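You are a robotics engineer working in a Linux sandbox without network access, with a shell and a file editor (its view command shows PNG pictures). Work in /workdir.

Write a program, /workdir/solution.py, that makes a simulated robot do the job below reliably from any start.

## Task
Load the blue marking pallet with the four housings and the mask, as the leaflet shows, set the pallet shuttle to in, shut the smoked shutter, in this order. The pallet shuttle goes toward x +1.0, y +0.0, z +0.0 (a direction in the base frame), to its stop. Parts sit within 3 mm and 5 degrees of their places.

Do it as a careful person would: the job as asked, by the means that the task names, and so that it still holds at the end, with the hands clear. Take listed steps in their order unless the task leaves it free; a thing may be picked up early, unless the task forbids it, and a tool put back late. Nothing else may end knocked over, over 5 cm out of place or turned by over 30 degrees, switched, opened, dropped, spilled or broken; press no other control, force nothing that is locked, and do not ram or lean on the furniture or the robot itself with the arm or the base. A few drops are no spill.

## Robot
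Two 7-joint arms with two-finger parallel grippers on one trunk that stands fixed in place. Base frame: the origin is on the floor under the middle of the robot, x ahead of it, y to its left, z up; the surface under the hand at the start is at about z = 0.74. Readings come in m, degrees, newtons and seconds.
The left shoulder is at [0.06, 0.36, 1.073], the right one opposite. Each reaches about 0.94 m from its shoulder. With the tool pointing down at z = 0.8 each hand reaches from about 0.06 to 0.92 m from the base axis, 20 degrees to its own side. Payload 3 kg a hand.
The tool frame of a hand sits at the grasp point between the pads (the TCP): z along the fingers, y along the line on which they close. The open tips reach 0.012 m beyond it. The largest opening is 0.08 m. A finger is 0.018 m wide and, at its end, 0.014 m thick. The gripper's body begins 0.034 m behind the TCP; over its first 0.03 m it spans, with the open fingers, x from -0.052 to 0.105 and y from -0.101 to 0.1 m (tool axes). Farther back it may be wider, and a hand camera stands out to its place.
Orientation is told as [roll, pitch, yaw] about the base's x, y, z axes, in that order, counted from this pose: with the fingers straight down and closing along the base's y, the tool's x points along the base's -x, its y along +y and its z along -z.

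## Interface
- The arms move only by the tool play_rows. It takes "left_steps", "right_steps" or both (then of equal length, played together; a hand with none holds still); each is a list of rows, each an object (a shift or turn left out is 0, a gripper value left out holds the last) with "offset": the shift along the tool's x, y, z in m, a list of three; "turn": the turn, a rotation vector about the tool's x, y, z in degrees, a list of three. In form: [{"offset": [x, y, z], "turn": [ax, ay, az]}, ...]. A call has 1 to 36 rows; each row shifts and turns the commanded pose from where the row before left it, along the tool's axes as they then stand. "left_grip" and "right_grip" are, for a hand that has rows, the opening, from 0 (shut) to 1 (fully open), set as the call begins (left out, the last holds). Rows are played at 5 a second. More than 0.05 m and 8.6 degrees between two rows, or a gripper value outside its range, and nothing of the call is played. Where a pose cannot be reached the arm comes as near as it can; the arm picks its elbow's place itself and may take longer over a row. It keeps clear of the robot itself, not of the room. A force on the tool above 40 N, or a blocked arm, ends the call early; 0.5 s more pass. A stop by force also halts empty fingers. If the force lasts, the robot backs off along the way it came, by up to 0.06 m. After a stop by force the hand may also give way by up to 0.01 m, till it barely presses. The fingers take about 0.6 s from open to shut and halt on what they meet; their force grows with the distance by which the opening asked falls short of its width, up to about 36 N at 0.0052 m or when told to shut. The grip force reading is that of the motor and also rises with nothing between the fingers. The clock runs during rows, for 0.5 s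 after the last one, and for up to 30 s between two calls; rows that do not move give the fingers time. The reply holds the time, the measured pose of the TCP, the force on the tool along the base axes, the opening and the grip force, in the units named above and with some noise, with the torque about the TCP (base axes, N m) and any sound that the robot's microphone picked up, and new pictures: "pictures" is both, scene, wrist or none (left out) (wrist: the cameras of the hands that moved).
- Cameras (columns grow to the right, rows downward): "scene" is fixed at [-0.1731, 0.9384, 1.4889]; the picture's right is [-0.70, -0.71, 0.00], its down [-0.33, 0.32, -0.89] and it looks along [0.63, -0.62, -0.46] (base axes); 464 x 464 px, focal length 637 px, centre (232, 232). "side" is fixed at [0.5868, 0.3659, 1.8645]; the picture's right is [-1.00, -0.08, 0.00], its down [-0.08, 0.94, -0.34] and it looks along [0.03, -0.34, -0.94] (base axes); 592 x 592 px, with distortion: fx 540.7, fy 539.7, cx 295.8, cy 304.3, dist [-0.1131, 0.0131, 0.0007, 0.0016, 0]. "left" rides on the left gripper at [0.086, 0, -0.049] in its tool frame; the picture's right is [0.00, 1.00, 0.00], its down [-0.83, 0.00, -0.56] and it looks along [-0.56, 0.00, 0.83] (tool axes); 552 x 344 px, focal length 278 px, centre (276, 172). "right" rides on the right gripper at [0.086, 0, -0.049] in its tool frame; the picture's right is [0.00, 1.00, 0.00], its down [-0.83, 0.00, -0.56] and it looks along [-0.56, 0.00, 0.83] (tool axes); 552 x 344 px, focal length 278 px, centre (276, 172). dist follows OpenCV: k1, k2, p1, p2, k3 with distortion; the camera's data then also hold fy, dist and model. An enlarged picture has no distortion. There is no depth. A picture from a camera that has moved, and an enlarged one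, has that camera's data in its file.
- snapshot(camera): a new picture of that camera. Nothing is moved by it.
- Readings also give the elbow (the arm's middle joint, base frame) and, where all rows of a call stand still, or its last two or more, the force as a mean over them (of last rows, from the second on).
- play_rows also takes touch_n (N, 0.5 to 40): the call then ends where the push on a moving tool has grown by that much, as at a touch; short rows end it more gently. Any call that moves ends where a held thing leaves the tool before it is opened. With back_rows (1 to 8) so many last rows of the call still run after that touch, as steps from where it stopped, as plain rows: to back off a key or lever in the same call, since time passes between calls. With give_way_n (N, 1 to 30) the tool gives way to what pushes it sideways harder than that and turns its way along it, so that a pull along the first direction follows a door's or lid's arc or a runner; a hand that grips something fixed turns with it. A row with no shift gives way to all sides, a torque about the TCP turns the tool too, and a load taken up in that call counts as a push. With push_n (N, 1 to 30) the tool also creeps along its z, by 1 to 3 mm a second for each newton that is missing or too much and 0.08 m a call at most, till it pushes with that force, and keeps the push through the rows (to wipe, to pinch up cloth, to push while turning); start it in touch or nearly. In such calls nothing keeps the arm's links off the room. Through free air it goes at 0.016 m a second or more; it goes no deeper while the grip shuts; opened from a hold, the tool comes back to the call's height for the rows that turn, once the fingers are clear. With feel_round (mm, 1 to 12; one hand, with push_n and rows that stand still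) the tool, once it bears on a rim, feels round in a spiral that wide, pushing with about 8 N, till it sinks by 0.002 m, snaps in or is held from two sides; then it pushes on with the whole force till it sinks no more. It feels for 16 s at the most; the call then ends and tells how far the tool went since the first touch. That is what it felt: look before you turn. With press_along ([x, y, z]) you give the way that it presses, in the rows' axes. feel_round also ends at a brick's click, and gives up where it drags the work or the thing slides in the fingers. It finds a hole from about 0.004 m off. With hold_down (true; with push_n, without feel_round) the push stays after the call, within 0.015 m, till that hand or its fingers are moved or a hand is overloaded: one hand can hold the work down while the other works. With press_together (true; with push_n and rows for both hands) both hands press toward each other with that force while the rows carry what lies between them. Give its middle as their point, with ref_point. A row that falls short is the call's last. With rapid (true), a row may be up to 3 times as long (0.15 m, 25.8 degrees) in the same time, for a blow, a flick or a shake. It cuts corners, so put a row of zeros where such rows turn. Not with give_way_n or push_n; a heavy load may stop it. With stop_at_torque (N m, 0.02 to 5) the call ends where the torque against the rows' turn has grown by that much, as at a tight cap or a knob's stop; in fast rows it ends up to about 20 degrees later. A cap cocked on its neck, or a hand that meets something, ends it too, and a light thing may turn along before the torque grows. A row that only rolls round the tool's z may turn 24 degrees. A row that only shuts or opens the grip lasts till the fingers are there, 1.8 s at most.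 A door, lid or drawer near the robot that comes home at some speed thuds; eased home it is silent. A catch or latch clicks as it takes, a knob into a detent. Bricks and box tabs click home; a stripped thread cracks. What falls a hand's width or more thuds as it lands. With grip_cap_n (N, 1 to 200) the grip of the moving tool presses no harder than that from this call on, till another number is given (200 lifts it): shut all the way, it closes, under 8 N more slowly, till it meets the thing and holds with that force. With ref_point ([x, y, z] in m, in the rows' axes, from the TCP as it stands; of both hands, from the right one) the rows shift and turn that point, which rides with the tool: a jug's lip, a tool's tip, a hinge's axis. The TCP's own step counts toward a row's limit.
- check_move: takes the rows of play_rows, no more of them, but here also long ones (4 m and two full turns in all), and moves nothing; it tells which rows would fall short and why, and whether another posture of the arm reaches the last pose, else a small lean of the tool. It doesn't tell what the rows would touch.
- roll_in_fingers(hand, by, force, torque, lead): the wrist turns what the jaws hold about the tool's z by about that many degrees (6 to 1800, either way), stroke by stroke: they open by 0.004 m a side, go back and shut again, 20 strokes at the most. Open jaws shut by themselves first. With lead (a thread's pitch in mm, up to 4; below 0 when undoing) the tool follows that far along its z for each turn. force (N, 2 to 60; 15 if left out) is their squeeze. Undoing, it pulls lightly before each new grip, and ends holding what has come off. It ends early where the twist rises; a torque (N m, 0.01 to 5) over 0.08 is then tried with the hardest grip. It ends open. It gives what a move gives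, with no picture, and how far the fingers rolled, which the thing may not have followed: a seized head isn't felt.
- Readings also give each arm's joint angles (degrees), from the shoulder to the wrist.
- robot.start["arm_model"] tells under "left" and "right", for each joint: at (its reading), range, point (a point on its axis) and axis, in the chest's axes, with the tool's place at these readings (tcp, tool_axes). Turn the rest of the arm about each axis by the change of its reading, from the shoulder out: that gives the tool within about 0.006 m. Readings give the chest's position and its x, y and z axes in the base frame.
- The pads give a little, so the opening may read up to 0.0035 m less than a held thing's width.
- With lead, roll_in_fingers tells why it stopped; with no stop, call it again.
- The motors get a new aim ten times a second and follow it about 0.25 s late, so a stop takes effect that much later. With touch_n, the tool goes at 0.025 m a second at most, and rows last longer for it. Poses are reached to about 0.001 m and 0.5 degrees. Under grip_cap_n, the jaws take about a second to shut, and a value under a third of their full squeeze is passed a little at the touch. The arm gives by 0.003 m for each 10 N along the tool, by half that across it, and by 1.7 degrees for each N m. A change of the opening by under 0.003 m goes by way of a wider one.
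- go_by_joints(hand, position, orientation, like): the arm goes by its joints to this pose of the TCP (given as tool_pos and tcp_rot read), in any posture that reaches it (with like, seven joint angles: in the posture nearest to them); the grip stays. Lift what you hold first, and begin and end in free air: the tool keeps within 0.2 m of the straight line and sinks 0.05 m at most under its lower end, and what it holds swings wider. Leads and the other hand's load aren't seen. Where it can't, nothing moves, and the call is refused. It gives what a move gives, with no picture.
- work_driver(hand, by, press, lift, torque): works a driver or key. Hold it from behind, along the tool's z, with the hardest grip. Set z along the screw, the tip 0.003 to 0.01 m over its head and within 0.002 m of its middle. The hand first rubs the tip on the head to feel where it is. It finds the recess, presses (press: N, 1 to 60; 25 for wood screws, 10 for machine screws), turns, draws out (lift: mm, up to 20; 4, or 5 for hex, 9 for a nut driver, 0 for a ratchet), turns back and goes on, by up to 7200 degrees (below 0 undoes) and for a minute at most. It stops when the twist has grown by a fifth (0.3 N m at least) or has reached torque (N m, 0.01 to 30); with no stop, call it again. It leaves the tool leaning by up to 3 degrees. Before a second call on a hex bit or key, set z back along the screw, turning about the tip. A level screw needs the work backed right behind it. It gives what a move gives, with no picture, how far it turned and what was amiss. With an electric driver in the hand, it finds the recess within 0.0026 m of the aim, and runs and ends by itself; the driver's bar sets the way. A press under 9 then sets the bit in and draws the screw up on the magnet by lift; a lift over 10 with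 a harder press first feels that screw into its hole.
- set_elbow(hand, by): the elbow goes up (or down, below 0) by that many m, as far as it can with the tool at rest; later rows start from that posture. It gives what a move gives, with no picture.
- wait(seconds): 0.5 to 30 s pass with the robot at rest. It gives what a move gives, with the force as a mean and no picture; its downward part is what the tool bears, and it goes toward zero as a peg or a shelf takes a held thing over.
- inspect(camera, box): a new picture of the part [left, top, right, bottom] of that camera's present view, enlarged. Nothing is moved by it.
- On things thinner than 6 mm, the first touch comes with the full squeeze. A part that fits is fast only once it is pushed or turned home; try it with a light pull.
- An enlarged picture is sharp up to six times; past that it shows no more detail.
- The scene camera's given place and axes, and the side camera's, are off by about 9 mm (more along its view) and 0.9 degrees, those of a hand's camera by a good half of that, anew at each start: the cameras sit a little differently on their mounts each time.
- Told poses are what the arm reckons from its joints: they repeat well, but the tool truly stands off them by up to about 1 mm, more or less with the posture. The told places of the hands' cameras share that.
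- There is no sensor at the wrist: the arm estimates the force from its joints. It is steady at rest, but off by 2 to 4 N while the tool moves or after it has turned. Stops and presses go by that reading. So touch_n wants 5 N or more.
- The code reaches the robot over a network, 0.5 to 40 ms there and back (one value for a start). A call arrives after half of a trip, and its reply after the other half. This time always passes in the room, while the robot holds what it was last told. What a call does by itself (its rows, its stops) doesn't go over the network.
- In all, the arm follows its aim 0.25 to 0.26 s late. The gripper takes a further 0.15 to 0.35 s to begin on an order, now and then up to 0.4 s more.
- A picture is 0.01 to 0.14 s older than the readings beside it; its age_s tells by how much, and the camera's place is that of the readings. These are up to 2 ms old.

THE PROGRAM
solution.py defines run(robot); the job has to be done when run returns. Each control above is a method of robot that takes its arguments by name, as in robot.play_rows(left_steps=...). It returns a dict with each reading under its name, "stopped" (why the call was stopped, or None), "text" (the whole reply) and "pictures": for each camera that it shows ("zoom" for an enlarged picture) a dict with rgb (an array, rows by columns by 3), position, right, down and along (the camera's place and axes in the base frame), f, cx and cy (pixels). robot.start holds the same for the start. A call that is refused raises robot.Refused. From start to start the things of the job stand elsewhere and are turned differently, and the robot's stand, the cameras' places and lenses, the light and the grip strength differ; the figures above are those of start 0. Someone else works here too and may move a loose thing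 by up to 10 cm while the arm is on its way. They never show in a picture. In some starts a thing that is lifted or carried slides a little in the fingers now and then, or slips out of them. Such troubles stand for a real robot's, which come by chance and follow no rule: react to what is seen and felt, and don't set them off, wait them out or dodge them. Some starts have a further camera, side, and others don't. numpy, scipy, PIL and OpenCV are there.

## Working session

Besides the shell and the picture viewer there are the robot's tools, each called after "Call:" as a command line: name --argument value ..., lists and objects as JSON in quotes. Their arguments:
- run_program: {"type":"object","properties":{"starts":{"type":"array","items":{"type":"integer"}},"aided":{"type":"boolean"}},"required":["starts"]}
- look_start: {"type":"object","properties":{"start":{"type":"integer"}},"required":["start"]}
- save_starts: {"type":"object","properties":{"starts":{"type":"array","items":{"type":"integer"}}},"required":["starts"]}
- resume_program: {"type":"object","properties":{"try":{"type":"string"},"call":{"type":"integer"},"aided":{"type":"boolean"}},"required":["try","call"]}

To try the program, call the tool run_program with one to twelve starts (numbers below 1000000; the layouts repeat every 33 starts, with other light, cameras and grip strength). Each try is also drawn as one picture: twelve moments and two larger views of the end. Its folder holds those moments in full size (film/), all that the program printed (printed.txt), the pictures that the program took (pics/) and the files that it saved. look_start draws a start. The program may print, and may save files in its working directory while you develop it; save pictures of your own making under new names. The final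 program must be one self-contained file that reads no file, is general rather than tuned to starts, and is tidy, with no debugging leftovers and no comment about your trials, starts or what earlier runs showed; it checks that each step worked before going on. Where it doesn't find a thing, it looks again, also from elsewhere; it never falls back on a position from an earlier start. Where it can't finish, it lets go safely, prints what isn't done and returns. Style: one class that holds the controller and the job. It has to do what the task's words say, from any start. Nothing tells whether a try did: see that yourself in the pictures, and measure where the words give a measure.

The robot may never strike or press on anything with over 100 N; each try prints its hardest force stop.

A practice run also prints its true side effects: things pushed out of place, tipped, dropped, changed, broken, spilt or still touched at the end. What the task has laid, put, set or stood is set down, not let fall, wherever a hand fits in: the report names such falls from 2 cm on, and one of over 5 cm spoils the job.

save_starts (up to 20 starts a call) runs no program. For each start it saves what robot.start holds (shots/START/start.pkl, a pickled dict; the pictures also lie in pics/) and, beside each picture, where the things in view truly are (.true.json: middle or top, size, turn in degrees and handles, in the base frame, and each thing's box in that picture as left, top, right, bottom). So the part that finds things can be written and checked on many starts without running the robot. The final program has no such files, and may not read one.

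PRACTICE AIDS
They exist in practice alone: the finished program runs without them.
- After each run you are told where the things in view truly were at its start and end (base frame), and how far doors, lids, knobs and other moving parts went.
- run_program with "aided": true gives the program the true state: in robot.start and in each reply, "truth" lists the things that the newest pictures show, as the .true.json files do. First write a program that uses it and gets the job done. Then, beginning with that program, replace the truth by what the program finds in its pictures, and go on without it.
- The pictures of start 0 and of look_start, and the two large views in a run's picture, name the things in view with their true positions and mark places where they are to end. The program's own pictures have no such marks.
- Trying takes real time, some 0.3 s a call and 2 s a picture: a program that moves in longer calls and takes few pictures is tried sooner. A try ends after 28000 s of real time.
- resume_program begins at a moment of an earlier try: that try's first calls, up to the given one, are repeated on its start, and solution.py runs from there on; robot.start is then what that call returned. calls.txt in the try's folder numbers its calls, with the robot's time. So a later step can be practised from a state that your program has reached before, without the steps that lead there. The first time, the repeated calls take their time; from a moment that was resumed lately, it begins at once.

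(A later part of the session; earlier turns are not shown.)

```bash
cd /workdir && ls && wc -l src/* && cat src/00_head.py src/10_geom.py
```

```text
__pycache__
base.py
build.sh
cal4.pk
chk.py
core.py
draw.py
fit.py
meas.py
meas2.py
mont.py
off.py
ov.py
pics
runs
shots
solution.py
src
start0
t1.py
t2.py
t3.py
t4.py
t5.py
t6.py
t7.py
t8.py
tr.py
v
vv.py
   98 src/00_head.py
  165 src/10_geom.py
  159 src/20_motion.py
  187 src/30_vision.py
   51 src/40_station.py
   54 src/50_parts.py
  114 src/60_plan.py
  110 src/70_handle.py
   57 src/75_slide.py
   39 src/80_job.py
   10 src/dev_collect.py
   19 src/dev_common.py
    7 src/dev_job.py
   28 src/dev_load.py
 1098 total
"""Load the marking pallet, run the shuttle in and shut the smoked shutter.

The job is done by the hand cameras alone.  Edge models of the pallet and the parts
are fitted to their pictures; the pallet also serves to calibrate the camera mounts.
Grasps and paths are checked against box models of the hand and of the station.

Conventions
    pose    4 x 4 matrix, in the base frame unless said otherwise, in metres
    stance  tool pose as (x, y, z, yaw, tilt); the jaws close along a level line, and
            tilt turns about that line (below 0 the hand camera goes down), in degrees
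    box     4 x 4 matrix that maps the cube [-1, 1]^3 onto the box
The drawings below give boxes as (x0, x1, y0, y1, z0, z1) in millimetres.
"""
import itertools
from types import SimpleNamespace

import cv2
import numpy as np
from numpy.linalg import inv, norm
from scipy.optimize import least_squares
from scipy.spatial.transform import Rotation

MM = 0.001
TABLE_Z = 0.74
SIDES = {"left": 1, "right": -1}
NO_BOXES = np.empty((0, 4, 4))
CORNERS = np.array(list(itertools.product((-1, 1), repeat=3)))
PLAN_STEP = 2 * MM

# The leaflet, with the pallet's label toward the robot: order and pocket (y, in mm).
POCKETS = {"red": 48, "silver": 17, "black": -17, "gold": -48}

# The station, from the middle of the pallet's top face with the shuttle out.
PALLET_TOP = 40 * MM
POCKET_DEPTH = 9 * MM
PIN_TOP = 25 * MM
PALLET = [(-32, 32, -80, 80, -14, 0), (-3, 3, 68, 74, 0, 25), (-3, 3, -74, -68, 0, 25)]
SHUTTLE = [(-146, -124, -11, 11, -14, 15), (-146, -43, -7, 7, -21, -13), (-44, 44, -94, 94, -24, -7)]
SHUTTER = [(98, 132, -14, 14, 133, 151)]
FRAME = [(-103, 272, -123, 123, -40, -32), (-65, 140, 44, 56, -32, -23), (-65, 140, -56, -44, -32, -23),
         (130, 268, -112, 112, -32, 160), (145, 255, -66, 66, 160, 235)]

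# The parts, with the axes that they have on the pallet.
HOUSING = [(-20, 20, -12, 12, -11, 11)]
BEVEL = 0.17
MASK = [(-20, 20, -6, 6, 2, 23), (-27, 27, -79, 79, 0, 2)]

# The leaflet on its stand: width and length in mm, slope in degrees.
LEAFLET_WIDTH, LEAFLET_LENGTH, LEAFLET_SLOPE = 426, 305, 62

# The hand in the tool frame, with some room to spare: body, block, camera, its strut, wrist.
HAND = [(-30, 30, -106, 106, -102, -31), (-57, -30, -22, 22, -90, -35), (64, 109, -19, 19, -72, -28),
        (30, 75, -12, 12, -105, -55), (-52, 52, -52, 52, -300, -102), (-80, 80, -90, 90, -175, -115)]
FINGER_TIP = 12 * MM
FINGER_HALF_WIDTH = 9.5 * MM
FULL_OPENING = 80 * MM

# The arm.
SHOULDER = np.array([0.06, 0.36, 1.073])
WRIST_BEHIND_TOOL = 0.207
WRIST_OFF_AXIS = 0.088
ARM_RADIUS = 0.07
LONGEST_ARM = 0.714
SHORTEST_ARM = 0.24
ROLL_RANGE = (-195, 105)
SAFE_Z = 1.10

# Handling.
HOVER = 40 * MM
LEAST_ROOM = 2 * MM
TOUCH = 7.0

# Stances to look from, with x and y counted from the pallet and y toward the hand's own side.
LOOKOUTS = [(-0.13, 0.20, 1.11, 0, 0), (-0.20, 0.06, 1.06, 0, 0), (0.0, 0.26, 1.10, 0, 14), (-0.10, 0.38, 1.10, 0, 0)]
STATION_VIEW = (-0.02, 0, 0.16, 0, -50)


class MarkingJob:
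    """The controller and the job.  A step that fails raises RuntimeError with the reason."""

    def __init__(self, robot):
        self.robot = robot
        self.reading = robot.start
        self.aim = {hand: self.tool(hand) for hand in SIDES}
        self.mount = {}
        for hand in SIDES:
            picture = robot.start["pictures"][hand]
            axes = np.column_stack([picture["right"], picture["down"], picture["along"]])
            self.mount[hand] = inv(self.tool(hand)) @ self.pose(picture["position"], axes)
        self.calibrated = set()
        self.station = None
        self.leaflet = NO_BOXES
        self.shuttle = self.make_slider("shuttle", SHUTTLE, (-135, 0, 7), (195, 0, 0), (-15, -20, -25))
        self.shutter = self.make_slider("shutter", SHUTTER, (107, 0, 143), (0, 0, -85), (-40, -45, -50))
        self.held = dict.fromkeys(SIDES)
        self.pallet = self.make_pallet()
        self.parts = [self.make_housing(name) for name in POCKETS] + [self.make_mask()]

    # ------------------------------------------------------------------ geometry

    @staticmethod
    def pose(place=(0, 0, 0), axes=np.eye(3)):
        pose = np.eye(4)
        pose[:3, :3], pose[:3, 3] = axes, place
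        return pose

    @staticmethod
    def turn(x=0.0, y=0.0, z=0.0):
        """Rotation by these degrees about x, then y, then z."""
        return Rotation.from_euler("xyz", [x, y, z], degrees=True).as_matrix()

    @staticmethod
    def apply(pose, points):
        return np.asarray(points) @ pose[:3, :3].T + pose[:3, 3]

    @classmethod
    def nudged(cls, pose, change, axes=np.eye(3)):
        """The pose shifted by change[:3] and turned on the spot by change[3:] (radians)."""
        spin = Rotation.from_rotvec(axes @ change[3:]).as_matrix()
        return cls.pose(pose[:3, 3] + axes @ change[:3], spin @ pose[:3, :3])

    @classmethod
    def boxes(cls, drawing):
        spans = np.reshape(drawing, (-1, 3, 2)) * MM
        return np.array([cls.pose(span.mean(1), np.diag(np.ptp(span, axis=1) / 2)) for span in spans])

    @staticmethod
    def clearance(moving, fixed):
        """Least gap between two sets of boxes, along their faces' normals."""
        def gaps(first, second):
            halves = norm(first[:, :3, :3], axis=1)
            normals = (first[:, :3, :3] / halves[:, None]).transpose(0, 2, 1)
            spans = np.tensordot(normals, second[:, :3], axes=(2, 1))
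            apart = np.abs(spans[..., 3] - normals @ first[:, :3, 3:])
            return (apart - np.abs(spans[..., :3]).sum(3) - halves[..., None]).max(1)
        moving = moving.reshape(-1, 4, 4)
        return np.maximum(gaps(moving, fixed), gaps(fixed, moving).T).min()

    @staticmethod
    def stance_poses(stances):
        stances = np.atleast_2d(stances)
        poses = np.tile(np.eye(4), (len(stances), 1, 1))
        angles = np.column_stack([stances[:, 4] + 180, stances[:, 3]])
        poses[:, :3, :3] = Rotation.from_euler("yz", angles, degrees=True).as_matrix()
        poses[:, :3, 3] = stances[:, :3]
        return poses

    @classmethod
    def stance(cls, hand, pose):
        """The stance of a tool pose, with the yaw counted as the wrist can turn to it."""
        yaw = np.degrees(np.arctan2(-pose[0, 1], pose[1, 1]))
        fingers = cls.turn(z=-yaw) @ pose[:3, 2]
        middle = cls.bearing(hand, pose[:3, 3]) + SIDES[hand] * np.mean(ROLL_RANGE)
        yaw = middle + (yaw - middle + 180) % 360 - 180
        return np.array([*pose[:3, 3], yaw, np.degrees(np.arctan2(-fingers[0], -fingers[2]))])

    @classmethod
    def stance_at(cls, hand, hold, place):
        """The stance that brings a part, held in this way, to a place."""
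        stance = cls.stance(hand, place @ inv(hold))
        stance[:3] = place[:3, 3] - cls.stance_poses(stance)[0, :3, :3] @ hold[:3, 3]
        return stance

    @staticmethod
    def bearing(hand, places):
        return np.degrees(np.arctan2(places[..., 1] - SIDES[hand] * SHOULDER[1], places[..., 0] - SHOULDER[0]))

    @staticmethod
    def raised(stance, height):
        return stance + [0, 0, height, 0, 0]

    @staticmethod
    def sweep(path, step, degrees):
        """Stances along a path, no further apart than the given step and turn."""
        stances = [np.asarray(path[0], float)]
        for goal in path[1:]:
            change = goal - stances[-1]
            count = int(np.ceil(max(norm(change[:3]) / step, norm(change[3:]) / degrees) - 1e-6))
            stances += list(np.linspace(stances[-1], goal, count + 1)[1:])
        return np.array(stances)

    # ------------------------------------------------------------------ models

    @staticmethod
    def lines(pairs, spacing):
        """Edge samples (point and direction) along straight edges given in mm."""
        samples = []
        for start, end in np.array(pairs, float):
            length = norm(end - start)
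            for share in np.linspace(1.5 / length, 1 - 1.5 / length, max(2, round(length / spacing))):
                samples.append([(start + share * (end - start)) * MM, (end - start) / length])
        return samples

    @classmethod
    def rectangle(cls, x, y, z, half_x, half_y, spacing):
        corners = [(x + i * half_x, y + j * half_y, z) for i, j in ((1, 1), (-1, 1), (-1, -1), (1, -1))]
        return cls.lines([(corners[k - 1], corners[k]) for k in range(4)], spacing)

    @staticmethod
    def circle(x, y, z, radius):
        return [[np.array([x + radius * np.cos(a), y + radius * np.sin(a), z]) * MM, [-np.sin(a), np.cos(a), 0]]
                for a in np.arange(8) * np.pi / 4]

    @classmethod
    def box_edges(cls, span, spacing):
        x0, x1, y0, y1, z0, z1 = span
        rims = [cls.rectangle((x0 + x1) / 2, (y0 + y1) / 2, z, (x1 - x0) / 2, (y1 - y0) / 2, spacing)
                for z in (z0, z1)]
        return rims[0] + rims[1] + cls.lines([((x, y, z0), (x, y, z1)) for x in (x0, x1) for y in (y0, y1)], spacing)

    def make_pallet(self):
        edges = self.rectangle(0, 0, 0, 32, 80, 4) + self.rectangle(-27, 0, 0.4, 3.1, 30.1, 4)
        for y in POCKETS.values():
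            edges += self.rectangle(0, y, 0, 20.5, 12.5, 3)
        return SimpleNamespace(name="pallet", colour="blue", boxes=self.boxes(PALLET),
                               edges=np.array(edges), outline=(70 * MM, 164 * MM), pose=None)

    def make_housing(self, colour):
        seat = self.pose([0, POCKETS[colour] * MM, HOUSING[0][5] * MM - POCKET_DEPTH])
        bevelled = HOUSING[0] - BEVEL * np.sign(HOUSING[0])
        edges = self.box_edges(bevelled, 2.5) + self.circle(15, 0, 11, 2) + self.circle(-15, 0, 11, 2)
        return SimpleNamespace(name=colour + " housing", colour=colour, boxes=self.boxes(HOUSING),
                               edges=np.array(edges), outline=(40 * MM, 24 * MM), yaw_doubt=90,
                               foot=HOUSING[0][4] * MM, face=HOUSING[0][5] * MM, bite=10.5 * MM,
                               seat=seat, entry=POCKET_DEPTH, pose=None)

    def make_mask(self):
        edges = self.rectangle(0, 0, 2, 27, 79, 4) + self.circle(0, 71, 2, 4) + self.circle(0, -71, 2, 4)
        for y in POCKETS.values():
            edges += self.rectangle(0, y, 2, 11, 8, 3)
        height = 2 * HOUSING[0][5] * MM - POCKET_DEPTH
        return SimpleNamespace(name="mask", colour="grey", boxes=self.boxes(MASK),
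                               edges=np.array(edges), outline=(54 * MM, 158 * MM), yaw_doubt=8,
                               foot=0.0, face=MASK[1][5] * MM, bite=16 * MM,
                               seat=self.pose([0, 0, height]), entry=PIN_TOP - height, pose=None)

    def make_slider(self, name, drawing, hold, travel, tilts):
        """A thing on runners, with its handle (the first box), where to hold that, and how to lean for it."""
        return SimpleNamespace(name=name, boxes=self.boxes(drawing), edges=np.array(self.box_edges(drawing[0], 2.5)),
                               hold=np.array(hold) * MM, travel=np.array(travel) * MM, tilts=tilts, shift=np.zeros(3))

    def finger_boxes(self, opening):
        gap = opening / MM / 2
        finger = [(-9.5, 9.5, gap, gap + 14.5, -8, 12), (-11, 11, gap, gap + 26, -34, -8)]
        return self.boxes(finger + [(x0, x1, -y1, -y0, z0, z1) for x0, x1, y0, y1, z0, z1 in finger])

    def station_boxes(self):
        """The frame, the shuttle and the shutter's handle as they now stand."""
        sliders = [self.pose(slider.shift) @ slider.boxes for slider in (self.shuttle, self.shutter)]
        return self.station @ np.concatenate([self.boxes(FRAME), *sliders])

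    def things_boxes(self, without=None):
        """The pallet and the parts that lie at known places."""
        things = [thing for thing in [self.pallet] + self.parts if thing.pose is not None and thing is not without]
        return np.concatenate([thing.pose @ thing.boxes for thing in things] + [NO_BOXES])

    def scenery(self, without=None):
        """All that is known to stand on the table."""
        return np.concatenate([self.station_boxes(), self.things_boxes(without), self.leaflet])

    def obstacles(self, without=None):
        table = self.pose([0, 0, TABLE_Z]) @ self.boxes([(0, 2000, -1000, 1000, -500, 0)])
        return np.concatenate([table, self.scenery(without)])
```

```bash
cd /workdir && cat src/20_motion.py src/30_vision.py
```

```text
    # ------------------------------------------------------------------ motion

    def tool(self, hand):
        """The measured pose of the tool."""
        axes = self.turn(*self.reading[hand + "_tcp_rot"]) @ self.turn(y=180)
        return self.pose(self.reading[hand + "_tool_pos"], axes)

    def here(self, hand):
        """The stance that the hand was last told to take."""
        return self.stance(hand, self.aim[hand])

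    def gap(self, hand):
        return self.reading[hand + "_finger_gap"]

    def holding(self, hand):
        """Whether the jaws stand as wide as what they have taken."""
        return self.held[hand] is not None and abs(self.gap(hand) - self.held[hand].width + MM) < 4 * MM

    def rows(self, hand, path, step, degrees):
        """The rows that lead along a path, and the pose at the end of each."""
        poses = list(self.stance_poses(self.sweep([self.here(hand), *path], step, degrees)))
        poses = poses[1:] or poses
        changes = [inv(before) @ after for before, after in zip([self.aim[hand]] + poses, poses)]
        rows = [{"offset": change[:3, 3].tolist(),
                 "turn": Rotation.from_matrix(change[:3, :3]).as_rotvec(degrees=True).tolist()}
                for change in changes]
        return rows, poses

    def move(self, hand, *path, step=0.035, touch=None):
        """Follow a path of stances.  With touch (N), tell whether a contact ended the move."""
        rows, poses = self.rows(hand, path, step, 7.5)
        options = {} if touch is None else {"touch_n": touch}
        rows, poses = rows + [{}], poses + poses[-1:]
        for first in range(0, len(rows), 36):
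            before, self.aim[hand] = self.aim[hand], poses[first:first + 36][-1]
            self.reading = self.robot.play_rows(**{hand + "_steps": rows[first:first + 36]}, **options)
            stopped, reached = self.reading["stopped"], self.tool(hand)
            if stopped and "as much as was asked" in stopped:
                way = self.aim[hand][:3, 3] - before[:3, 3]
                short = (self.aim[hand][:3, 3] - reached[:3, 3]) @ way / max(way @ way, 1e-12)
                self.aim[hand] = self.pose(self.aim[hand][:3, 3] - short * way, self.aim[hand][:3, :3])
                return True
            miss = inv(self.aim[hand]) @ reached
            astray = norm(miss[:3, 3]) > 8 * MM or Rotation.from_matrix(miss[:3, :3]).magnitude() > np.radians(3)
            if stopped or astray:
                self.aim[hand] = reached
            if self.held[hand] and not self.holding(hand):
                raise RuntimeError(f"the {self.held[hand].part.name} slipped out of the fingers")
            if stopped or astray:
                raise RuntimeError(stopped or f"the {hand} hand fell short of its aim")
        return False

    def settle(self, hand, stance):
        """Bring the measured stance onto the given one.

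        The arm ignores changes of under a millimetre, so each correction comes with a hop.
        """
        for _ in range(4):
            miss = stance - self.stance(hand, self.tool(hand))
            if norm(miss[:2]) < 0.17 * MM and abs(miss[2]) < MM and norm(miss[3:]) < 0.25:
                return
            aim = self.here(hand) + miss
            self.move(hand, self.raised(aim, 4 * MM), aim, step=4 * MM)

    def grip(self, hand, opening):
        """Set the jaws and wait until they are at rest."""
        self.reading = self.robot.play_rows(**{hand + "_steps": [{}] * 3,
                                               hand + "_grip": float(min(opening / FULL_OPENING, 1.0))})
        for _ in range(4):
            before = self.gap(hand)
            self.reading = self.robot.wait(seconds=0.5)
            if abs(self.gap(hand) - before) < 0.3 * MM:
                break

    # ------------------------------------------------------------------ paths

    def arm_lines(self, hand, stances):
        """For each stance, the line from the shoulder to the wrist."""
        poses = self.stance_poses(stances)
        axes = poses[:, :3, 2]
        behind = poses[:, :3, 3] - WRIST_BEHIND_TOOL * axes - SHOULDER * [1, SIDES[hand], 1]
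        across = behind - axes * (behind * axes).sum(1, keepdims=True)
        return behind - WRIST_OFF_AXIS * across / norm(across, axis=1, keepdims=True)

    def stretch(self, hand, stances):
        return norm(self.arm_lines(hand, stances), axis=1)

    def arm_box(self, hand, stance):
        """A box about the wrist and the forearm; the elbow lies above it."""
        line = self.arm_lines(hand, stance)[0]
        along = line / norm(line)
        level = np.cross([0, 0, 1], along)
        axes = np.column_stack([along, level / norm(level), np.cross(along, level / norm(level))])
        middle = SHOULDER * [1, SIDES[hand], 1] + line - along * (0.15 - ARM_RADIUS)
        return self.pose(middle, axes * [0.15, ARM_RADIUS + 0.03, ARM_RADIUS])

    def reaches(self, hand, stances):
        stances = np.atleast_2d(stances)
        roll = SIDES[hand] * (stances[:, 3] - self.bearing(hand, stances))
        stretch = self.stretch(hand, stances)
        return (SHORTEST_ARM < stretch.min() and stretch.max() < LONGEST_ARM
                and ROLL_RANGE[0] < roll.min() and roll.max() < ROLL_RANGE[1])

    def can_follow(self, hand, path):
        """Whether the robot itself finds a path within its reach."""
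        self.take_turn(hand)
        rows, _ = self.rows(hand, path, 0.2, 40)
        text = self.robot.check_move(**{hand + "_steps": rows[:36]})["text"]
        if "would fall short" in text: self.dbg('CANNOT', hand, np.array(path) * [1000, 1000, 1000, 1, 1], text[:600])
        return "would fall short" not in text

    def room(self, path, boxes, obstacles):
        """The least clearance along a path of boxes that are given in the tool frame."""
        return self.clearance(self.stance_poses(self.sweep(path, 0.012, 6))[:, None] @ boxes, obstacles)

    def route(self, hand, start, goal, boxes, obstacles):
        """The shortest clear path among: straight, over the top, and round by the station's front."""
        ends = min(self.room([stance], boxes, obstacles) for stance in (start, goal))
        margin = min(12 * MM, ends - MM)
        paths = []
        for height, front in itertools.product((0, 0.82, 0.86, 0.92, 1.0, SAFE_Z), (np.inf, -0.03, -0.11)):
            above = [np.maximum(stance, [-np.inf, -np.inf, height, -np.inf, -np.inf]) for stance in (start, goal)]
            back = [np.minimum(stance, [self.station[0, 3] + front] + [np.inf] * 4) for stance in above]
            paths.append([start, above[0], back[0], back[1], above[1], goal])
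            level = np.array([*back[1][:2], back[0][2], *back[1][3:]])
            paths.append([start, above[0], back[0], level, back[1], above[1], goal])
        for path in sorted(paths, key=lambda path: norm(np.diff(path, axis=0)[:, :3], axis=1).sum()):
            if self.reaches(hand, self.sweep(path, 0.03, 15)) and self.room(path, boxes, obstacles) > margin:
                return path[1:]
        return None

    def travel(self, hand, goal):
        """Go to a stance by a clear path, with whatever the hand holds."""
        held = self.held[hand]
        boxes = [self.boxes(HAND), self.finger_boxes(self.gap(hand)), held.hold @ held.part.boxes if held else NO_BOXES]
        path = self.route(hand, self.here(hand), goal, np.concatenate(boxes), self.obstacles())
        if path is None:
            raise RuntimeError(f"no clear path for the {hand} hand")
        self.move(hand, *path, step=0.025 if held else 0.035)

    def rest_stance(self, hand):
        return np.array([0.36, 0.52 * SIDES[hand], SAFE_Z + 0.02, 0, 0])

    def take_turn(self, hand):
        """Get the other arm out of the way, and this one ready."""
        for other in SIDES:
            if other != hand and norm((self.here(other) - self.rest_stance(other))[:3]) > 0.01:
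                self.travel(other, self.rest_stance(other))
        if hand not in self.calibrated:
            self.calibrate(hand)

    def within_reach(self, hand, stance):
        """The stance, drawn toward the shoulder as far as the arm needs."""
        stance = np.array(stance, float)
        toward = SHOULDER[:2] * [1, SIDES[hand]] - stance[:2]
        while self.stretch(hand, stance)[0] > LONGEST_ARM - 0.02:
            stance[:2] += 0.005 * toward / norm(toward)
        return stance

    # ------------------------------------------------------------------ pictures

    def look(self, hand, around=None):
        """A picture from the hand's camera, enlarged to the given points if there are any."""
        tool = self.tool(hand)
        camera = tool @ self.mount[hand]
        if around is None:
            picture = self.robot.snapshot(camera=hand)["pictures"][hand]
        else:
            whole = self.robot.start["pictures"][hand]
            size = np.array(whole["rgb"].shape[1::-1])
            seen = self.apply(inv(camera), around)
            pixels = seen[:, :2] / np.maximum(seen[:, 2:], 0.02) * whole["f"] + [whole["cx"], whole["cy"]]
            low, high = np.clip(pixels.min(0), 0, size), np.clip(pixels.max(0), 0, size)
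            extent = size * np.clip(((high - low) / size).max(), 1 / 6, 1)
            corner = np.clip((low + high - extent) / 2, 0, size - extent)
            box = [int(value) for value in (*corner, *(corner + extent))]
            picture = self.robot.inspect(camera=hand, box=box)["pictures"]["zoom"]
        return SimpleNamespace(
            image=cv2.GaussianBlur(picture["rgb"].astype(np.float32), (0, 0), 0.8), f=picture["f"],
            centre=np.array([picture["cx"], picture["cy"]]) - 0.5, camera=camera, tool=tool,
            fingers=tool @ self.finger_boxes(self.gap(hand)))

    def surround(self, thing, pose, margin):
        """The corners of a thing's boxes, widened by a margin."""
        return np.concatenate([self.apply(pose @ box, CORNERS) + margin * CORNERS @ pose[:3, :3].T * [1, 1, 0.3]
                               for box in thing.boxes])

    @staticmethod
    def project(view, points):
        seen = (points - view.camera[:3, 3]) @ view.camera[:3, :3]
        return seen[..., :2] / np.maximum(seen[..., 2:], 0.005) * view.f + view.centre

    @staticmethod
    def sample(image, pixels):
        """The image's values at a two-dimensional array of pixels; 0 outside."""
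        pixels = np.clip(pixels, -10, 10000).astype(np.float32)
        return cv2.remap(image, pixels[..., 0], pixels[..., 1], cv2.INTER_LINEAR)

    @staticmethod
    def inside(view, pixels, border=3):
        return ((pixels > border) & (pixels < np.array(view.image.shape[1::-1]) - 1 - border)).all(-1)

    @staticmethod
    def in_sight(view, points, boxes, growth):
        """Which points no box hides from the camera, with the boxes grown by a length."""
        local = inv(boxes)
        limit = 1 + growth / norm(boxes[:, :3, :3], axis=1)[:, None]
        eye = (local @ view.camera[:, 3])[:, None, :3]
        rays = (points - view.camera[:3, 3]) @ local[:, :3, :3].transpose(0, 2, 1) + 1e-12
        first, second = (-limit - eye) / rays, (limit - eye) / rays
        enter, leave = np.minimum(first, second).max(2), np.maximum(first, second).min(2)
        return ~((enter < leave) & (enter < 1) & (leave > 0)).any(0)

    def visible_edges(self, view, thing, pose, others):
        points = self.apply(pose, thing.edges[:, 0])
        return thing.edges[self.in_sight(view, points, pose @ thing.boxes, -0.5 * MM)
                           & self.in_sight(view, points, np.concatenate([view.fingers, others]), 1.2 * MM)]

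    def image_edges(self, view, edges, pose):
        """The edge samples' places, their pixels and their normals in the picture."""
        points = self.apply(pose, edges[:, 0])
        pixels = self.project(view, points)
        along = self.project(view, points + 0.1 * MM * edges[:, 1] @ pose[:3, :3].T) - pixels
        return points, pixels, along[:, ::-1] * [1, -1] / (norm(along, axis=1)[:, None] + 1e-12)

    def scan(self, view, thing, pose, ranges, others, axes=np.eye(3)):
        """The pose on a grid about the given one whose edges fall best on those in the picture.

        ranges: how far to search along the three axes (m) and about them (degrees).
        """
        pixel = norm(pose[:3, 3] - view.camera[:3, 3]) / view.f
        step = max(1.5 * pixel, 0.7 * MM, max(ranges[:3]) / 10)
        radius = norm(thing.edges[:, 0] - thing.edges[:, 0].mean(0), axis=1).max()
        steps = [step] * 3 + [min(np.degrees(1.5 * step / radius), 8)] * 3
        grids = [np.linspace(-span, span, 2 * int(np.ceil(span / size)) + 1) for span, size in zip(ranges, steps)]
        shifts = np.array(list(itertools.product(*grids[:3]))) @ axes.T
        smooth = cv2.GaussianBlur(np.sqrt(view.image + 8), (0, 0), max(0.6, 0.45 * step / pixel))
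        dy, dx = np.gradient(smooth, axis=(0, 1))
        tensor = np.dstack([(dx * dx).sum(2), (dx * dy).sum(2), (dy * dy).sum(2)])
        floor = 3 * np.sqrt(np.median(tensor[..., 0] + tensor[..., 2])) + 1e-3
        best, best_score = pose, -np.inf
        for angles in itertools.product(*grids[3:]):
            turned = self.nudged(pose, np.array([0, 0, 0, *np.radians(angles)]), axes)
            edges = self.visible_edges(view, thing, turned, others)
            if len(edges) < 10:
                continue
            points, _, normals = self.image_edges(view, edges[::1 + len(edges) // 120], turned)
            xx, xy, yy = np.moveaxis(self.sample(tensor, self.project(view, points + shifts[:, None])), 2, 0)
            across = xx * normals[:, 0] ** 2 + 2 * xy * normals[:, 0] * normals[:, 1] + yy * normals[:, 1] ** 2
            strength = np.sqrt(np.maximum(across, 0))
            stray = np.sqrt(np.maximum(xx + yy - across, 0))
            scores = ((strength - stray) / (strength + stray + floor)).mean(1)
            if scores.max() > best_score:
                best, best_score = self.pose(shifts[scores.argmax()]) @ turned, scores.max()
        return best

    def nearest_edges(self, view, pixels, normals, reach):
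        """How far along each normal the picture's edge lies, and how strong it is."""
        offsets = np.arange(-reach - 1, reach + 1.01, 0.5)
        line = pixels[:, None] + normals[:, None] * offsets[:, None]
        along = normals[:, None, ::-1] * [1, -1]
        profile = np.mean([self.sample(view.image, line + k * along) for k in (-2, -1, 0, 1, 2)], axis=0)
        slope = norm(profile[:, 2:] - profile[:, :-2], axis=2)
        peaks = (slope[:, 1:-1] >= slope[:, :-2]) & (slope[:, 1:-1] >= slope[:, 2:])
        offsets = offsets[2:-2]
        best = (peaks * slope[:, 1:-1] * np.exp(-(offsets / reach) ** 2)).argmax(1)
        index = np.arange(len(best))
        before, peak, after = (slope[index, best + k] for k in range(3))
        fraction = np.clip((before - after) / np.minimum(before - 2 * peak + after, -1e-6), -1, 1)
        return offsets[best] + 0.25 * fraction, peak * peaks[index, best]

    def fit(self, view, thing, pose, spread, others, axes=np.eye(3)):
        """Draw a thing's edges onto those in the picture.

        spread: how far the pose may be off along the three axes (m) and about them (degrees).
        Gives the pose and the share of the visible edges that the picture bears out.
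        """
        spread = np.array([*spread[:3], *np.radians(spread[3:])])
        pixel = norm(pose[:3, 3] - view.camera[:3, 3]) / view.f
        change, now, support = np.zeros(6), pose, 0.0
        for reach in np.maximum(np.round(np.array([1.6, 1.0, 0.6, 0.4, 0.4, 0.4]) * MM / pixel), [4, 3, 3, 2, 2, 2]):
            edges = self.visible_edges(view, thing, now, others)
            edges = edges[self.inside(view, self.project(view, self.apply(now, edges[:, 0])), reach + 2)]
            if len(edges) < 15:
                return pose, 0.0
            points, pixels, normals = self.image_edges(view, edges, now)
            offsets, strength = self.nearest_edges(view, pixels, normals, reach)
            slopes = np.column_stack([((self.project(view, points + 1e-5 * axis) - pixels) * normals).sum(1) / 1e-5
                                      for axis in np.eye(3)])
            jacobian = np.hstack([slopes @ axes, np.cross(points - now[:3, 3], slopes) @ axes]) * spread
            trust = strength ** 2 / (strength ** 2 + 16) / 4
            step, errors = np.zeros(6), offsets
            for scale in (reach, reach / 2, reach / 3, reach / 4):
                weights = trust / (1 + (errors / scale) ** 2) ** 2
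                step = np.linalg.solve(jacobian.T * weights @ jacobian + np.eye(6),
                                       jacobian.T @ (weights * offsets) - change)
                errors = offsets - jacobian @ step
            change += step
            now = self.nudged(pose, change * spread, axes)
            support = np.mean((np.abs(errors) < max(0.8, 0.3 * MM / pixel)) & (strength > 2))
        return now, support

    def track(self, view, thing, pose, spread, ranges, others, axes=np.eye(3)):
        """Fit a thing where it is expected, or anywhere within the ranges if the picture clearly says so."""
        near, near_support = self.fit(view, thing, pose, spread, others, axes)
        far = self.scan(view, thing, pose, ranges, others, axes)
        far, far_support = self.fit(view, thing, far, np.maximum(spread, np.array(ranges) / 2), others, axes)
        return (far, far_support) if far_support > near_support + 0.1 else (near, near_support)

    def plan_view(self, view, z, hiding=NO_BOXES):
        """The picture laid onto a level plane: its points, what of it is seen, and where each colour is."""
        x, y = np.meshgrid(np.arange(0.1, 1.2, PLAN_STEP), np.arange(-0.6, 0.65, PLAN_STEP), indexing="ij")
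        points = np.dstack([x, y, np.full_like(x, z)])
        pixels = self.project(view, points)
        free = np.ones(view.image.shape[:2], np.uint8)
        for box in np.concatenate([view.fingers, hiding]):
            corners = self.project(view, self.apply(box, CORNERS))
            cv2.fillConvexPoly(free, cv2.convexHull(np.clip(corners, -9999, 9999).astype(np.int32)), 0)
        seen = self.inside(view, pixels) & (self.sample(free, pixels) > 0)
        red, green, blue = np.moveaxis(self.sample(view.image, pixels), 2, 0) + 4
        mat = green[seen & (green > 1.8 * red) & (green > blue)]
        brightness = green / (np.median(mat) if mat.size else 110)
        plain = (green < 1.3 * red) & (red < 1.35 * blue) & (blue < 1.35 * red)
        colours = {"blue": (blue > 1.7 * red + 6) & (blue > 1.35 * green + 8),
                   "red": red > 2 * green,
                   "gold": (red > 0.95 * green) & (green > 1.5 * blue),
                   "silver": plain & (brightness > 0.7),
                   "black": (plain & (brightness < 0.6)) | ((brightness < 0.2) & (red < 1.5 * green)),
                   "grey": plain & (brightness > 0.3),
                   "white": plain & (brightness > 1.0)}
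        return points, seen, {name: seen & where for name, where in colours.items()}

    def patches(self, plan, thing):
        """Level poses of the patches that have a thing's colour and about its outline, likeliest first."""
        points, _, colours = plan
        mask = cv2.morphologyEx(colours[thing.colour].astype(np.uint8), cv2.MORPH_OPEN, np.ones((3, 3)))
        mask = cv2.morphologyEx(mask, cv2.MORPH_CLOSE, np.ones((3, 3)))
        found = []
        for contour in cv2.findContours(mask, cv2.RETR_EXTERNAL, cv2.CHAIN_APPROX_SIMPLE)[0]:
            corners = cv2.boxPoints(cv2.minAreaRect(contour))[:, ::-1] * PLAN_STEP + points[0, 0, :2]
            sides = sorted(np.diff(corners[:3], axis=0), key=norm, reverse=thing.outline[0] > thing.outline[1])
            misfit = np.abs(norm(sides, axis=1) + PLAN_STEP - thing.outline)
            if (misfit < 10 * MM + 0.15 * np.array(thing.outline)).all():
                yaw = np.degrees(np.arctan2(sides[0][1], sides[0][0]))
                found.append((misfit.sum(), self.pose([*corners.mean(0), points[0, 0, 2]], self.turn(z=yaw))))
        return [pose for _, pose in sorted(found, key=lambda patch: patch[0])]
```

```bash
cd /workdir && cat src/40_station.py src/50_parts.py src/60_plan.py
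```

```text
    # ------------------------------------------------------------------ finding the station

    def find_station(self):
        """Look for the blue pallet from high above."""
        for hand in SIDES:
            self.move(hand, self.raised(self.here(hand), max(0, SAFE_Z - self.here(hand)[2])), self.rest_stance(hand))
            self.grip(hand, FULL_OPENING)
        for x, hand in itertools.product((0.42, 0.58, 0.32), SIDES):
            self.move(hand, np.array([x, 0.14 * SIDES[hand], SAFE_Z + 0.03, 0, 12]))
            for pose in self.patches(self.plan_view(self.look(hand), TABLE_Z + PALLET_TOP), self.pallet):
                self.station = self.pallet.pose = self.pose(pose[:3, 3])
                return
            self.move(hand, self.rest_stance(hand))
        raise RuntimeError("the pallet is nowhere to be seen")

    def calibrate(self, hand):
        """Find how the camera sits on the hand, and where the pallet is, from three close views."""
        side = SIDES[hand]
        corners = np.array([(x, y, 0) for x in (-32, 32) for y in (-80, 0, 80)]) * MM
        sightings = []
        for offset in ((-0.02, 0, 0.11, 0, 0), (-0.04, 0.03 * side, 0.11, -90 * side, 0), (-0.04, 0, 0.11, 0, -22),
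                       (-0.06, 0.02 * side, 0.13, -45 * side, 0), (-0.05, 0, 0.15, 0, 0)):
            self.travel(hand, self.within_reach(hand, np.array([*self.station[:3, 3], 0, 0]) + offset))
            view = self.look(hand, self.surround(self.pallet, self.pallet.pose, 22 * MM))
            pose = self.scan(view, self.pallet, self.pallet.pose, [22 * MM, 22 * MM, 18 * MM, 0, 0, 0], NO_BOXES)
            pose, support = self.fit(view, self.pallet, pose, [5 * MM] * 3 + [2] * 3, NO_BOXES)
            if support > 0.6:
                sightings.append((view, self.project(view, self.apply(pose, corners))))
            if len(sightings) == 3:
                break
        else:
            raise RuntimeError(f"the {hand} camera does not make out the pallet")

        def unpack(values):
            mount = self.mount[hand] @ self.nudged(np.eye(4), values[:6])
            return mount, self.pose(values[6:9], self.turn(z=np.degrees(values[9])))

        def errors(values):
            mount, pallet = unpack(values)
            found = [values[:3] / 0.01, values[3:6] / 0.02, [(values[8] - TABLE_Z - PALLET_TOP) / (0.5 * MM)]]
            for view, pixels in sightings:
                view.camera = view.tool @ mount
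                found.append((self.project(view, self.apply(pallet, corners)) - pixels).ravel())
            return np.concatenate(found)

        solved = least_squares(errors, [0] * 6 + [*self.station[:3, 3], 0], x_scale=MM)
        self.mount[hand], self.pallet.pose = unpack(solved.x)
        self.station = self.pose(self.pallet.pose[:3, 3])
        self.calibrated.add(hand)
        self.dbg('calib', hand, solved.x[:3] * 1000, np.degrees(solved.x[3:6]), solved.x[6:9] * 1000, np.degrees(solved.x[9]), np.std(solved.fun))


    # ------------------------------------------------------------------ finding the parts

    def spot_leaflet(self, view):
        """The box of the leaflet's stand, from the long white edge that it shows on the table."""
        points, seen, colours = self.plan_view(view, TABLE_Z, self.station_boxes())
        paper, bare = colours["white"], seen & ~colours["white"]
        edge = points[3:-3][bare[:-6] & bare[2:-4] & paper[3:-3] & paper[6:]]
        edge = edge[np.abs(edge[:, 0] - self.station[0, 3] - 0.15) < 0.17]
        line, axes = edge[:0], None
        for yaw in np.arange(-20, 20.1, 0.5):
            turned = edge @ self.turn(z=yaw)
            near = np.abs(turned[:, :1] - turned[::10, 0]) < 2.5 * MM
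            if near.size and near.sum(0).max() > len(line):
                line, axes = turned[near[:, near.sum(0).argmax()]], self.turn(z=yaw)
        if len(line) * PLAN_STEP < 0.55 * LEAFLET_WIDTH * MM:
            return NO_BOXES
        low, high = np.percentile(line[:, 1], [1, 99]) / MM
        span = (-4, LEAFLET_LENGTH, min(low, high - LEAFLET_WIDTH), max(high, low + LEAFLET_WIDTH), -150, 4)
        foot = self.pose(axes @ [line[:, 0].mean(), 0, TABLE_Z], axes @ self.turn(y=-LEAFLET_SLOPE))
        return foot @ self.boxes([span])

    def locate(self, hand, part, guess, shift, turn):
        """The pose of a part that lies within a shift and a turn of the guess, if it does."""
        others = self.scenery(without=part)
        view = self.look(hand, self.surround(part, guess, shift + 4 * MM))
        pose = self.scan(view, part, guess, [shift, shift, 0, 0, 0, turn], others)
        pose, support = self.fit(view, part, pose, [3 * MM, 3 * MM, 0.3 * MM, 0.01, 0.01, 5], others)
        return pose if support > 0.6 else None

    def spot_parts(self, hand):
        """Note the leaflet and the missing parts as far as the hand's camera now shows them."""
        view = self.look(hand)
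        if not len(self.leaflet):
            self.leaflet = self.spot_leaflet(view)
        for part in reversed(self.missing()):
            plan = self.plan_view(view, TABLE_Z + part.face - part.foot, self.scenery())
            for patch in self.patches(plan, part)[:3]:
                part.pose = self.locate(hand, part, patch @ self.pose([0, 0, -part.face]), 14 * MM, part.yaw_doubt)
                if part.pose is not None:
                    break

    def missing(self):
        return [part for part in self.parts if part.pose is None]

    def survey(self):
        """Look over the table from one place after the other, until nothing is missing."""
        for lookout, hand in itertools.product(LOOKOUTS, ("right", "left")):
            if len(self.leaflet) and not self.missing():
                return
            self.take_turn(hand)
            stance = np.array(lookout) * [1, SIDES[hand], 1, 1, 1] + [*self.station[:2, 3], 0, 0, 0]
            self.travel(hand, self.within_reach(hand, stance))
            self.spot_parts(hand)

    # ------------------------------------------------------------------ planning

    def grasps(self, part):
        """The ways to hold a part by its topmost box: its pose in the tool frame, and its width there."""
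        box = part.boxes[0]
        for hand, tilt, yaw in itertools.product(SIDES, (0, -10, 10, -20, 20, -32, 32), (90, -90, 0, 180)):
            tool = self.stance_poses([0, 0, box[2, 3] + box[2, 2] - part.bite, yaw, tilt])[0]
            tool[:2, 3] -= 5 * MM * tool[:2, 2]
            tool[2, 3] += FINGER_TIP * abs(tool[2, 2]) + FINGER_HALF_WIDTH * abs(tool[2, 0])
            yield SimpleNamespace(hand=hand, part=part, hold=inv(tool), width=2 * box[0, 0] if yaw % 180 else 2 * box[1, 1])

    def way_out(self, hand, stance, rise, opening, obstacles, load=NO_BOXES):
        """The roomiest short path from a stance into free air, as shifts, and a mark for its room.

        It begins with a straight rise, after which the load too has to be clear.
        """
        body, fingers = self.boxes(HAND), self.finger_boxes(opening)
        arm_room = self.clearance(self.arm_box(hand, stance), obstacles)
        if min(self.room([stance], np.concatenate([body, fingers]), obstacles), arm_room) < LEAST_ROOM:
            return None, -np.inf
        axis = self.stance_poses(stance)[0, :3, 2]
        ways = [[(0, 0, HOVER)], [axis * HOVER / axis[2]]]
        ways += [[(x, y, rise), (x, y, HOVER)] for x, y in np.array([(-20, 0), (0, 45), (0, -45), (0, 80), (0, -80)]) * MM]
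        best, best_mark = None, -np.inf
        for way in ways:
            shifts = np.pad([(0, 0, rise), *way], ((0, 0), (0, 2)))
            path = [stance, *(stance + shifts)]
            if not self.reaches(hand, path):
                continue
            rooms = [min(self.room(path, body, obstacles), arm_room / 2),
                     self.room(path[1:], np.concatenate([fingers, load]), obstacles)]
            mark = min(rooms[0] / MM, 10) + 2 * min(rooms[1] / MM, 5)
            if min(rooms) >= LEAST_ROOM and mark > best_mark + 1.5:
                best, best_mark = shifts, mark
            if best is not None and rooms[0] > 10 * MM and rooms[1] > rise - MM:
                break
        return best, best_mark

    def strain(self, hand, stance):
        """Marks off for leaning, for an arm near its full length, and for reaching across the station."""
        stretch = self.stretch(hand, stance)[0] - LONGEST_ARM + 0.04
        across = SIDES[hand] * (self.station[1, 3] - stance[1]) - 0.05
        return abs(stance[4]) / 8 + max(0.0, stretch) / (6 * MM) + max(0.0, across) / (20 * MM)

    def visit(self, grasp, place, entry=0.0):
        """How a hand gets to and from a part at a place, with open jaws and with the part; None if it can't.

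        entry: how far the part sinks into that place.
        """
        hand, part = grasp.hand, grasp.part
        stance = self.stance_at(hand, grasp.hold, place)
        if not self.reaches(hand, stance):
            return None
        obstacles = self.obstacles(without=part)
        laden, laden_mark = self.way_out(hand, stance, entry + 3 * MM, grasp.width, obstacles, grasp.hold @ part.boxes)
        if laden is None:
            return None
        obstacles = np.concatenate([obstacles, place @ part.boxes])
        for opening in grasp.width + np.array([16, 8]) * MM:
            bare, bare_mark = self.way_out(hand, stance, 0.0, opening, obstacles)
            if bare is not None:
                return SimpleNamespace(grasp=grasp, place=place, entry=entry, stance=stance, laden=laden, bare=bare,
                                       opening=opening, mark=min(laden_mark, bare_mark) - self.strain(hand, stance))
        return None

    def visits(self, grasp, place, entry=0.0):
        """The visits to a place for both ways round that the part fits there."""
        found = (self.visit(grasp, place @ self.pose(axes=self.turn(z=yaw)), entry) for yaw in (0, 180))
        return [visit for visit in found if visit]

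    def free_spots(self, part):
        """Places on the table with room all round for a part, nearest to the pallet first."""
        obstacles = self.scenery(without=part)
        spots = itertools.product((-0.145, -0.08, 0, 0.07), (0.075, 0.13, 0.19, 0.25, 0.32), (1, -1), (0, 90, 45, -45))
        for x, y, side, yaw in sorted(spots, key=lambda spot: np.hypot(*spot[:2])):
            place = self.pose([self.station[0, 3] + x, self.station[1, 3] + y * side, TABLE_Z - part.foot], self.turn(z=yaw))
            if self.clearance(place @ part.boxes, obstacles) > 20 * MM:
                yield place

    def best_transfer(self, transfers):
        """The best of these pairs of visits that the robot agrees to."""
        def mark(transfer):
            pick, put = transfer
            return min(pick.mark, put.mark) + (pick.mark + put.mark) / 2 - abs(pick.stance[3] - put.stance[3]) / 90
        for pick, put in sorted(transfers, key=mark, reverse=True)[:8]:
            path = [pick.stance + pick.bare[-1], pick.stance, put.stance + put.laden[-1], put.stance]
            if self.can_follow(pick.grasp.hand, path):
                return pick, put
        return None

    def plan(self, part):
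        """A pick and a put: onto the pallet if one grasp serves for both, else to a spot from which one does."""
        grasps = list(self.grasps(part))
        picks = [visit for visit in (self.visit(grasp, part.pose) for grasp in grasps) if visit]
        puts = [put for grasp in grasps for put in self.visits(grasp, self.pallet.pose @ part.seat, part.entry)]
        transfer = self.best_transfer([(pick, put) for pick in picks for put in puts if pick.grasp is put.grasp])
        if transfer:
            return transfer
        picks, puts = (sorted(visits, key=lambda visit: -visit.mark)[:8] for visits in (picks, puts))
        for spot in self.free_spots(part) if picks else ():
            if any(self.visit(put.grasp, spot) for put in puts):
                transfer = self.best_transfer([(pick, put) for pick in picks for put in self.visits(pick.grasp, spot)])
                if transfer:
                    return transfer
        raise RuntimeError(f"no hand can bring the {part.name} to its place")

    def plan_aside(self, grasp):
        """A put on the table for a part that is in the hand."""
        for spot in self.free_spots(grasp.part):
            for put in self.visits(grasp, spot):
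                if self.can_follow(grasp.hand, [put.stance + put.laden[-1], put.stance]):
                    return put
        raise RuntimeError(f"there is nowhere to set the {grasp.part.name} down")
```

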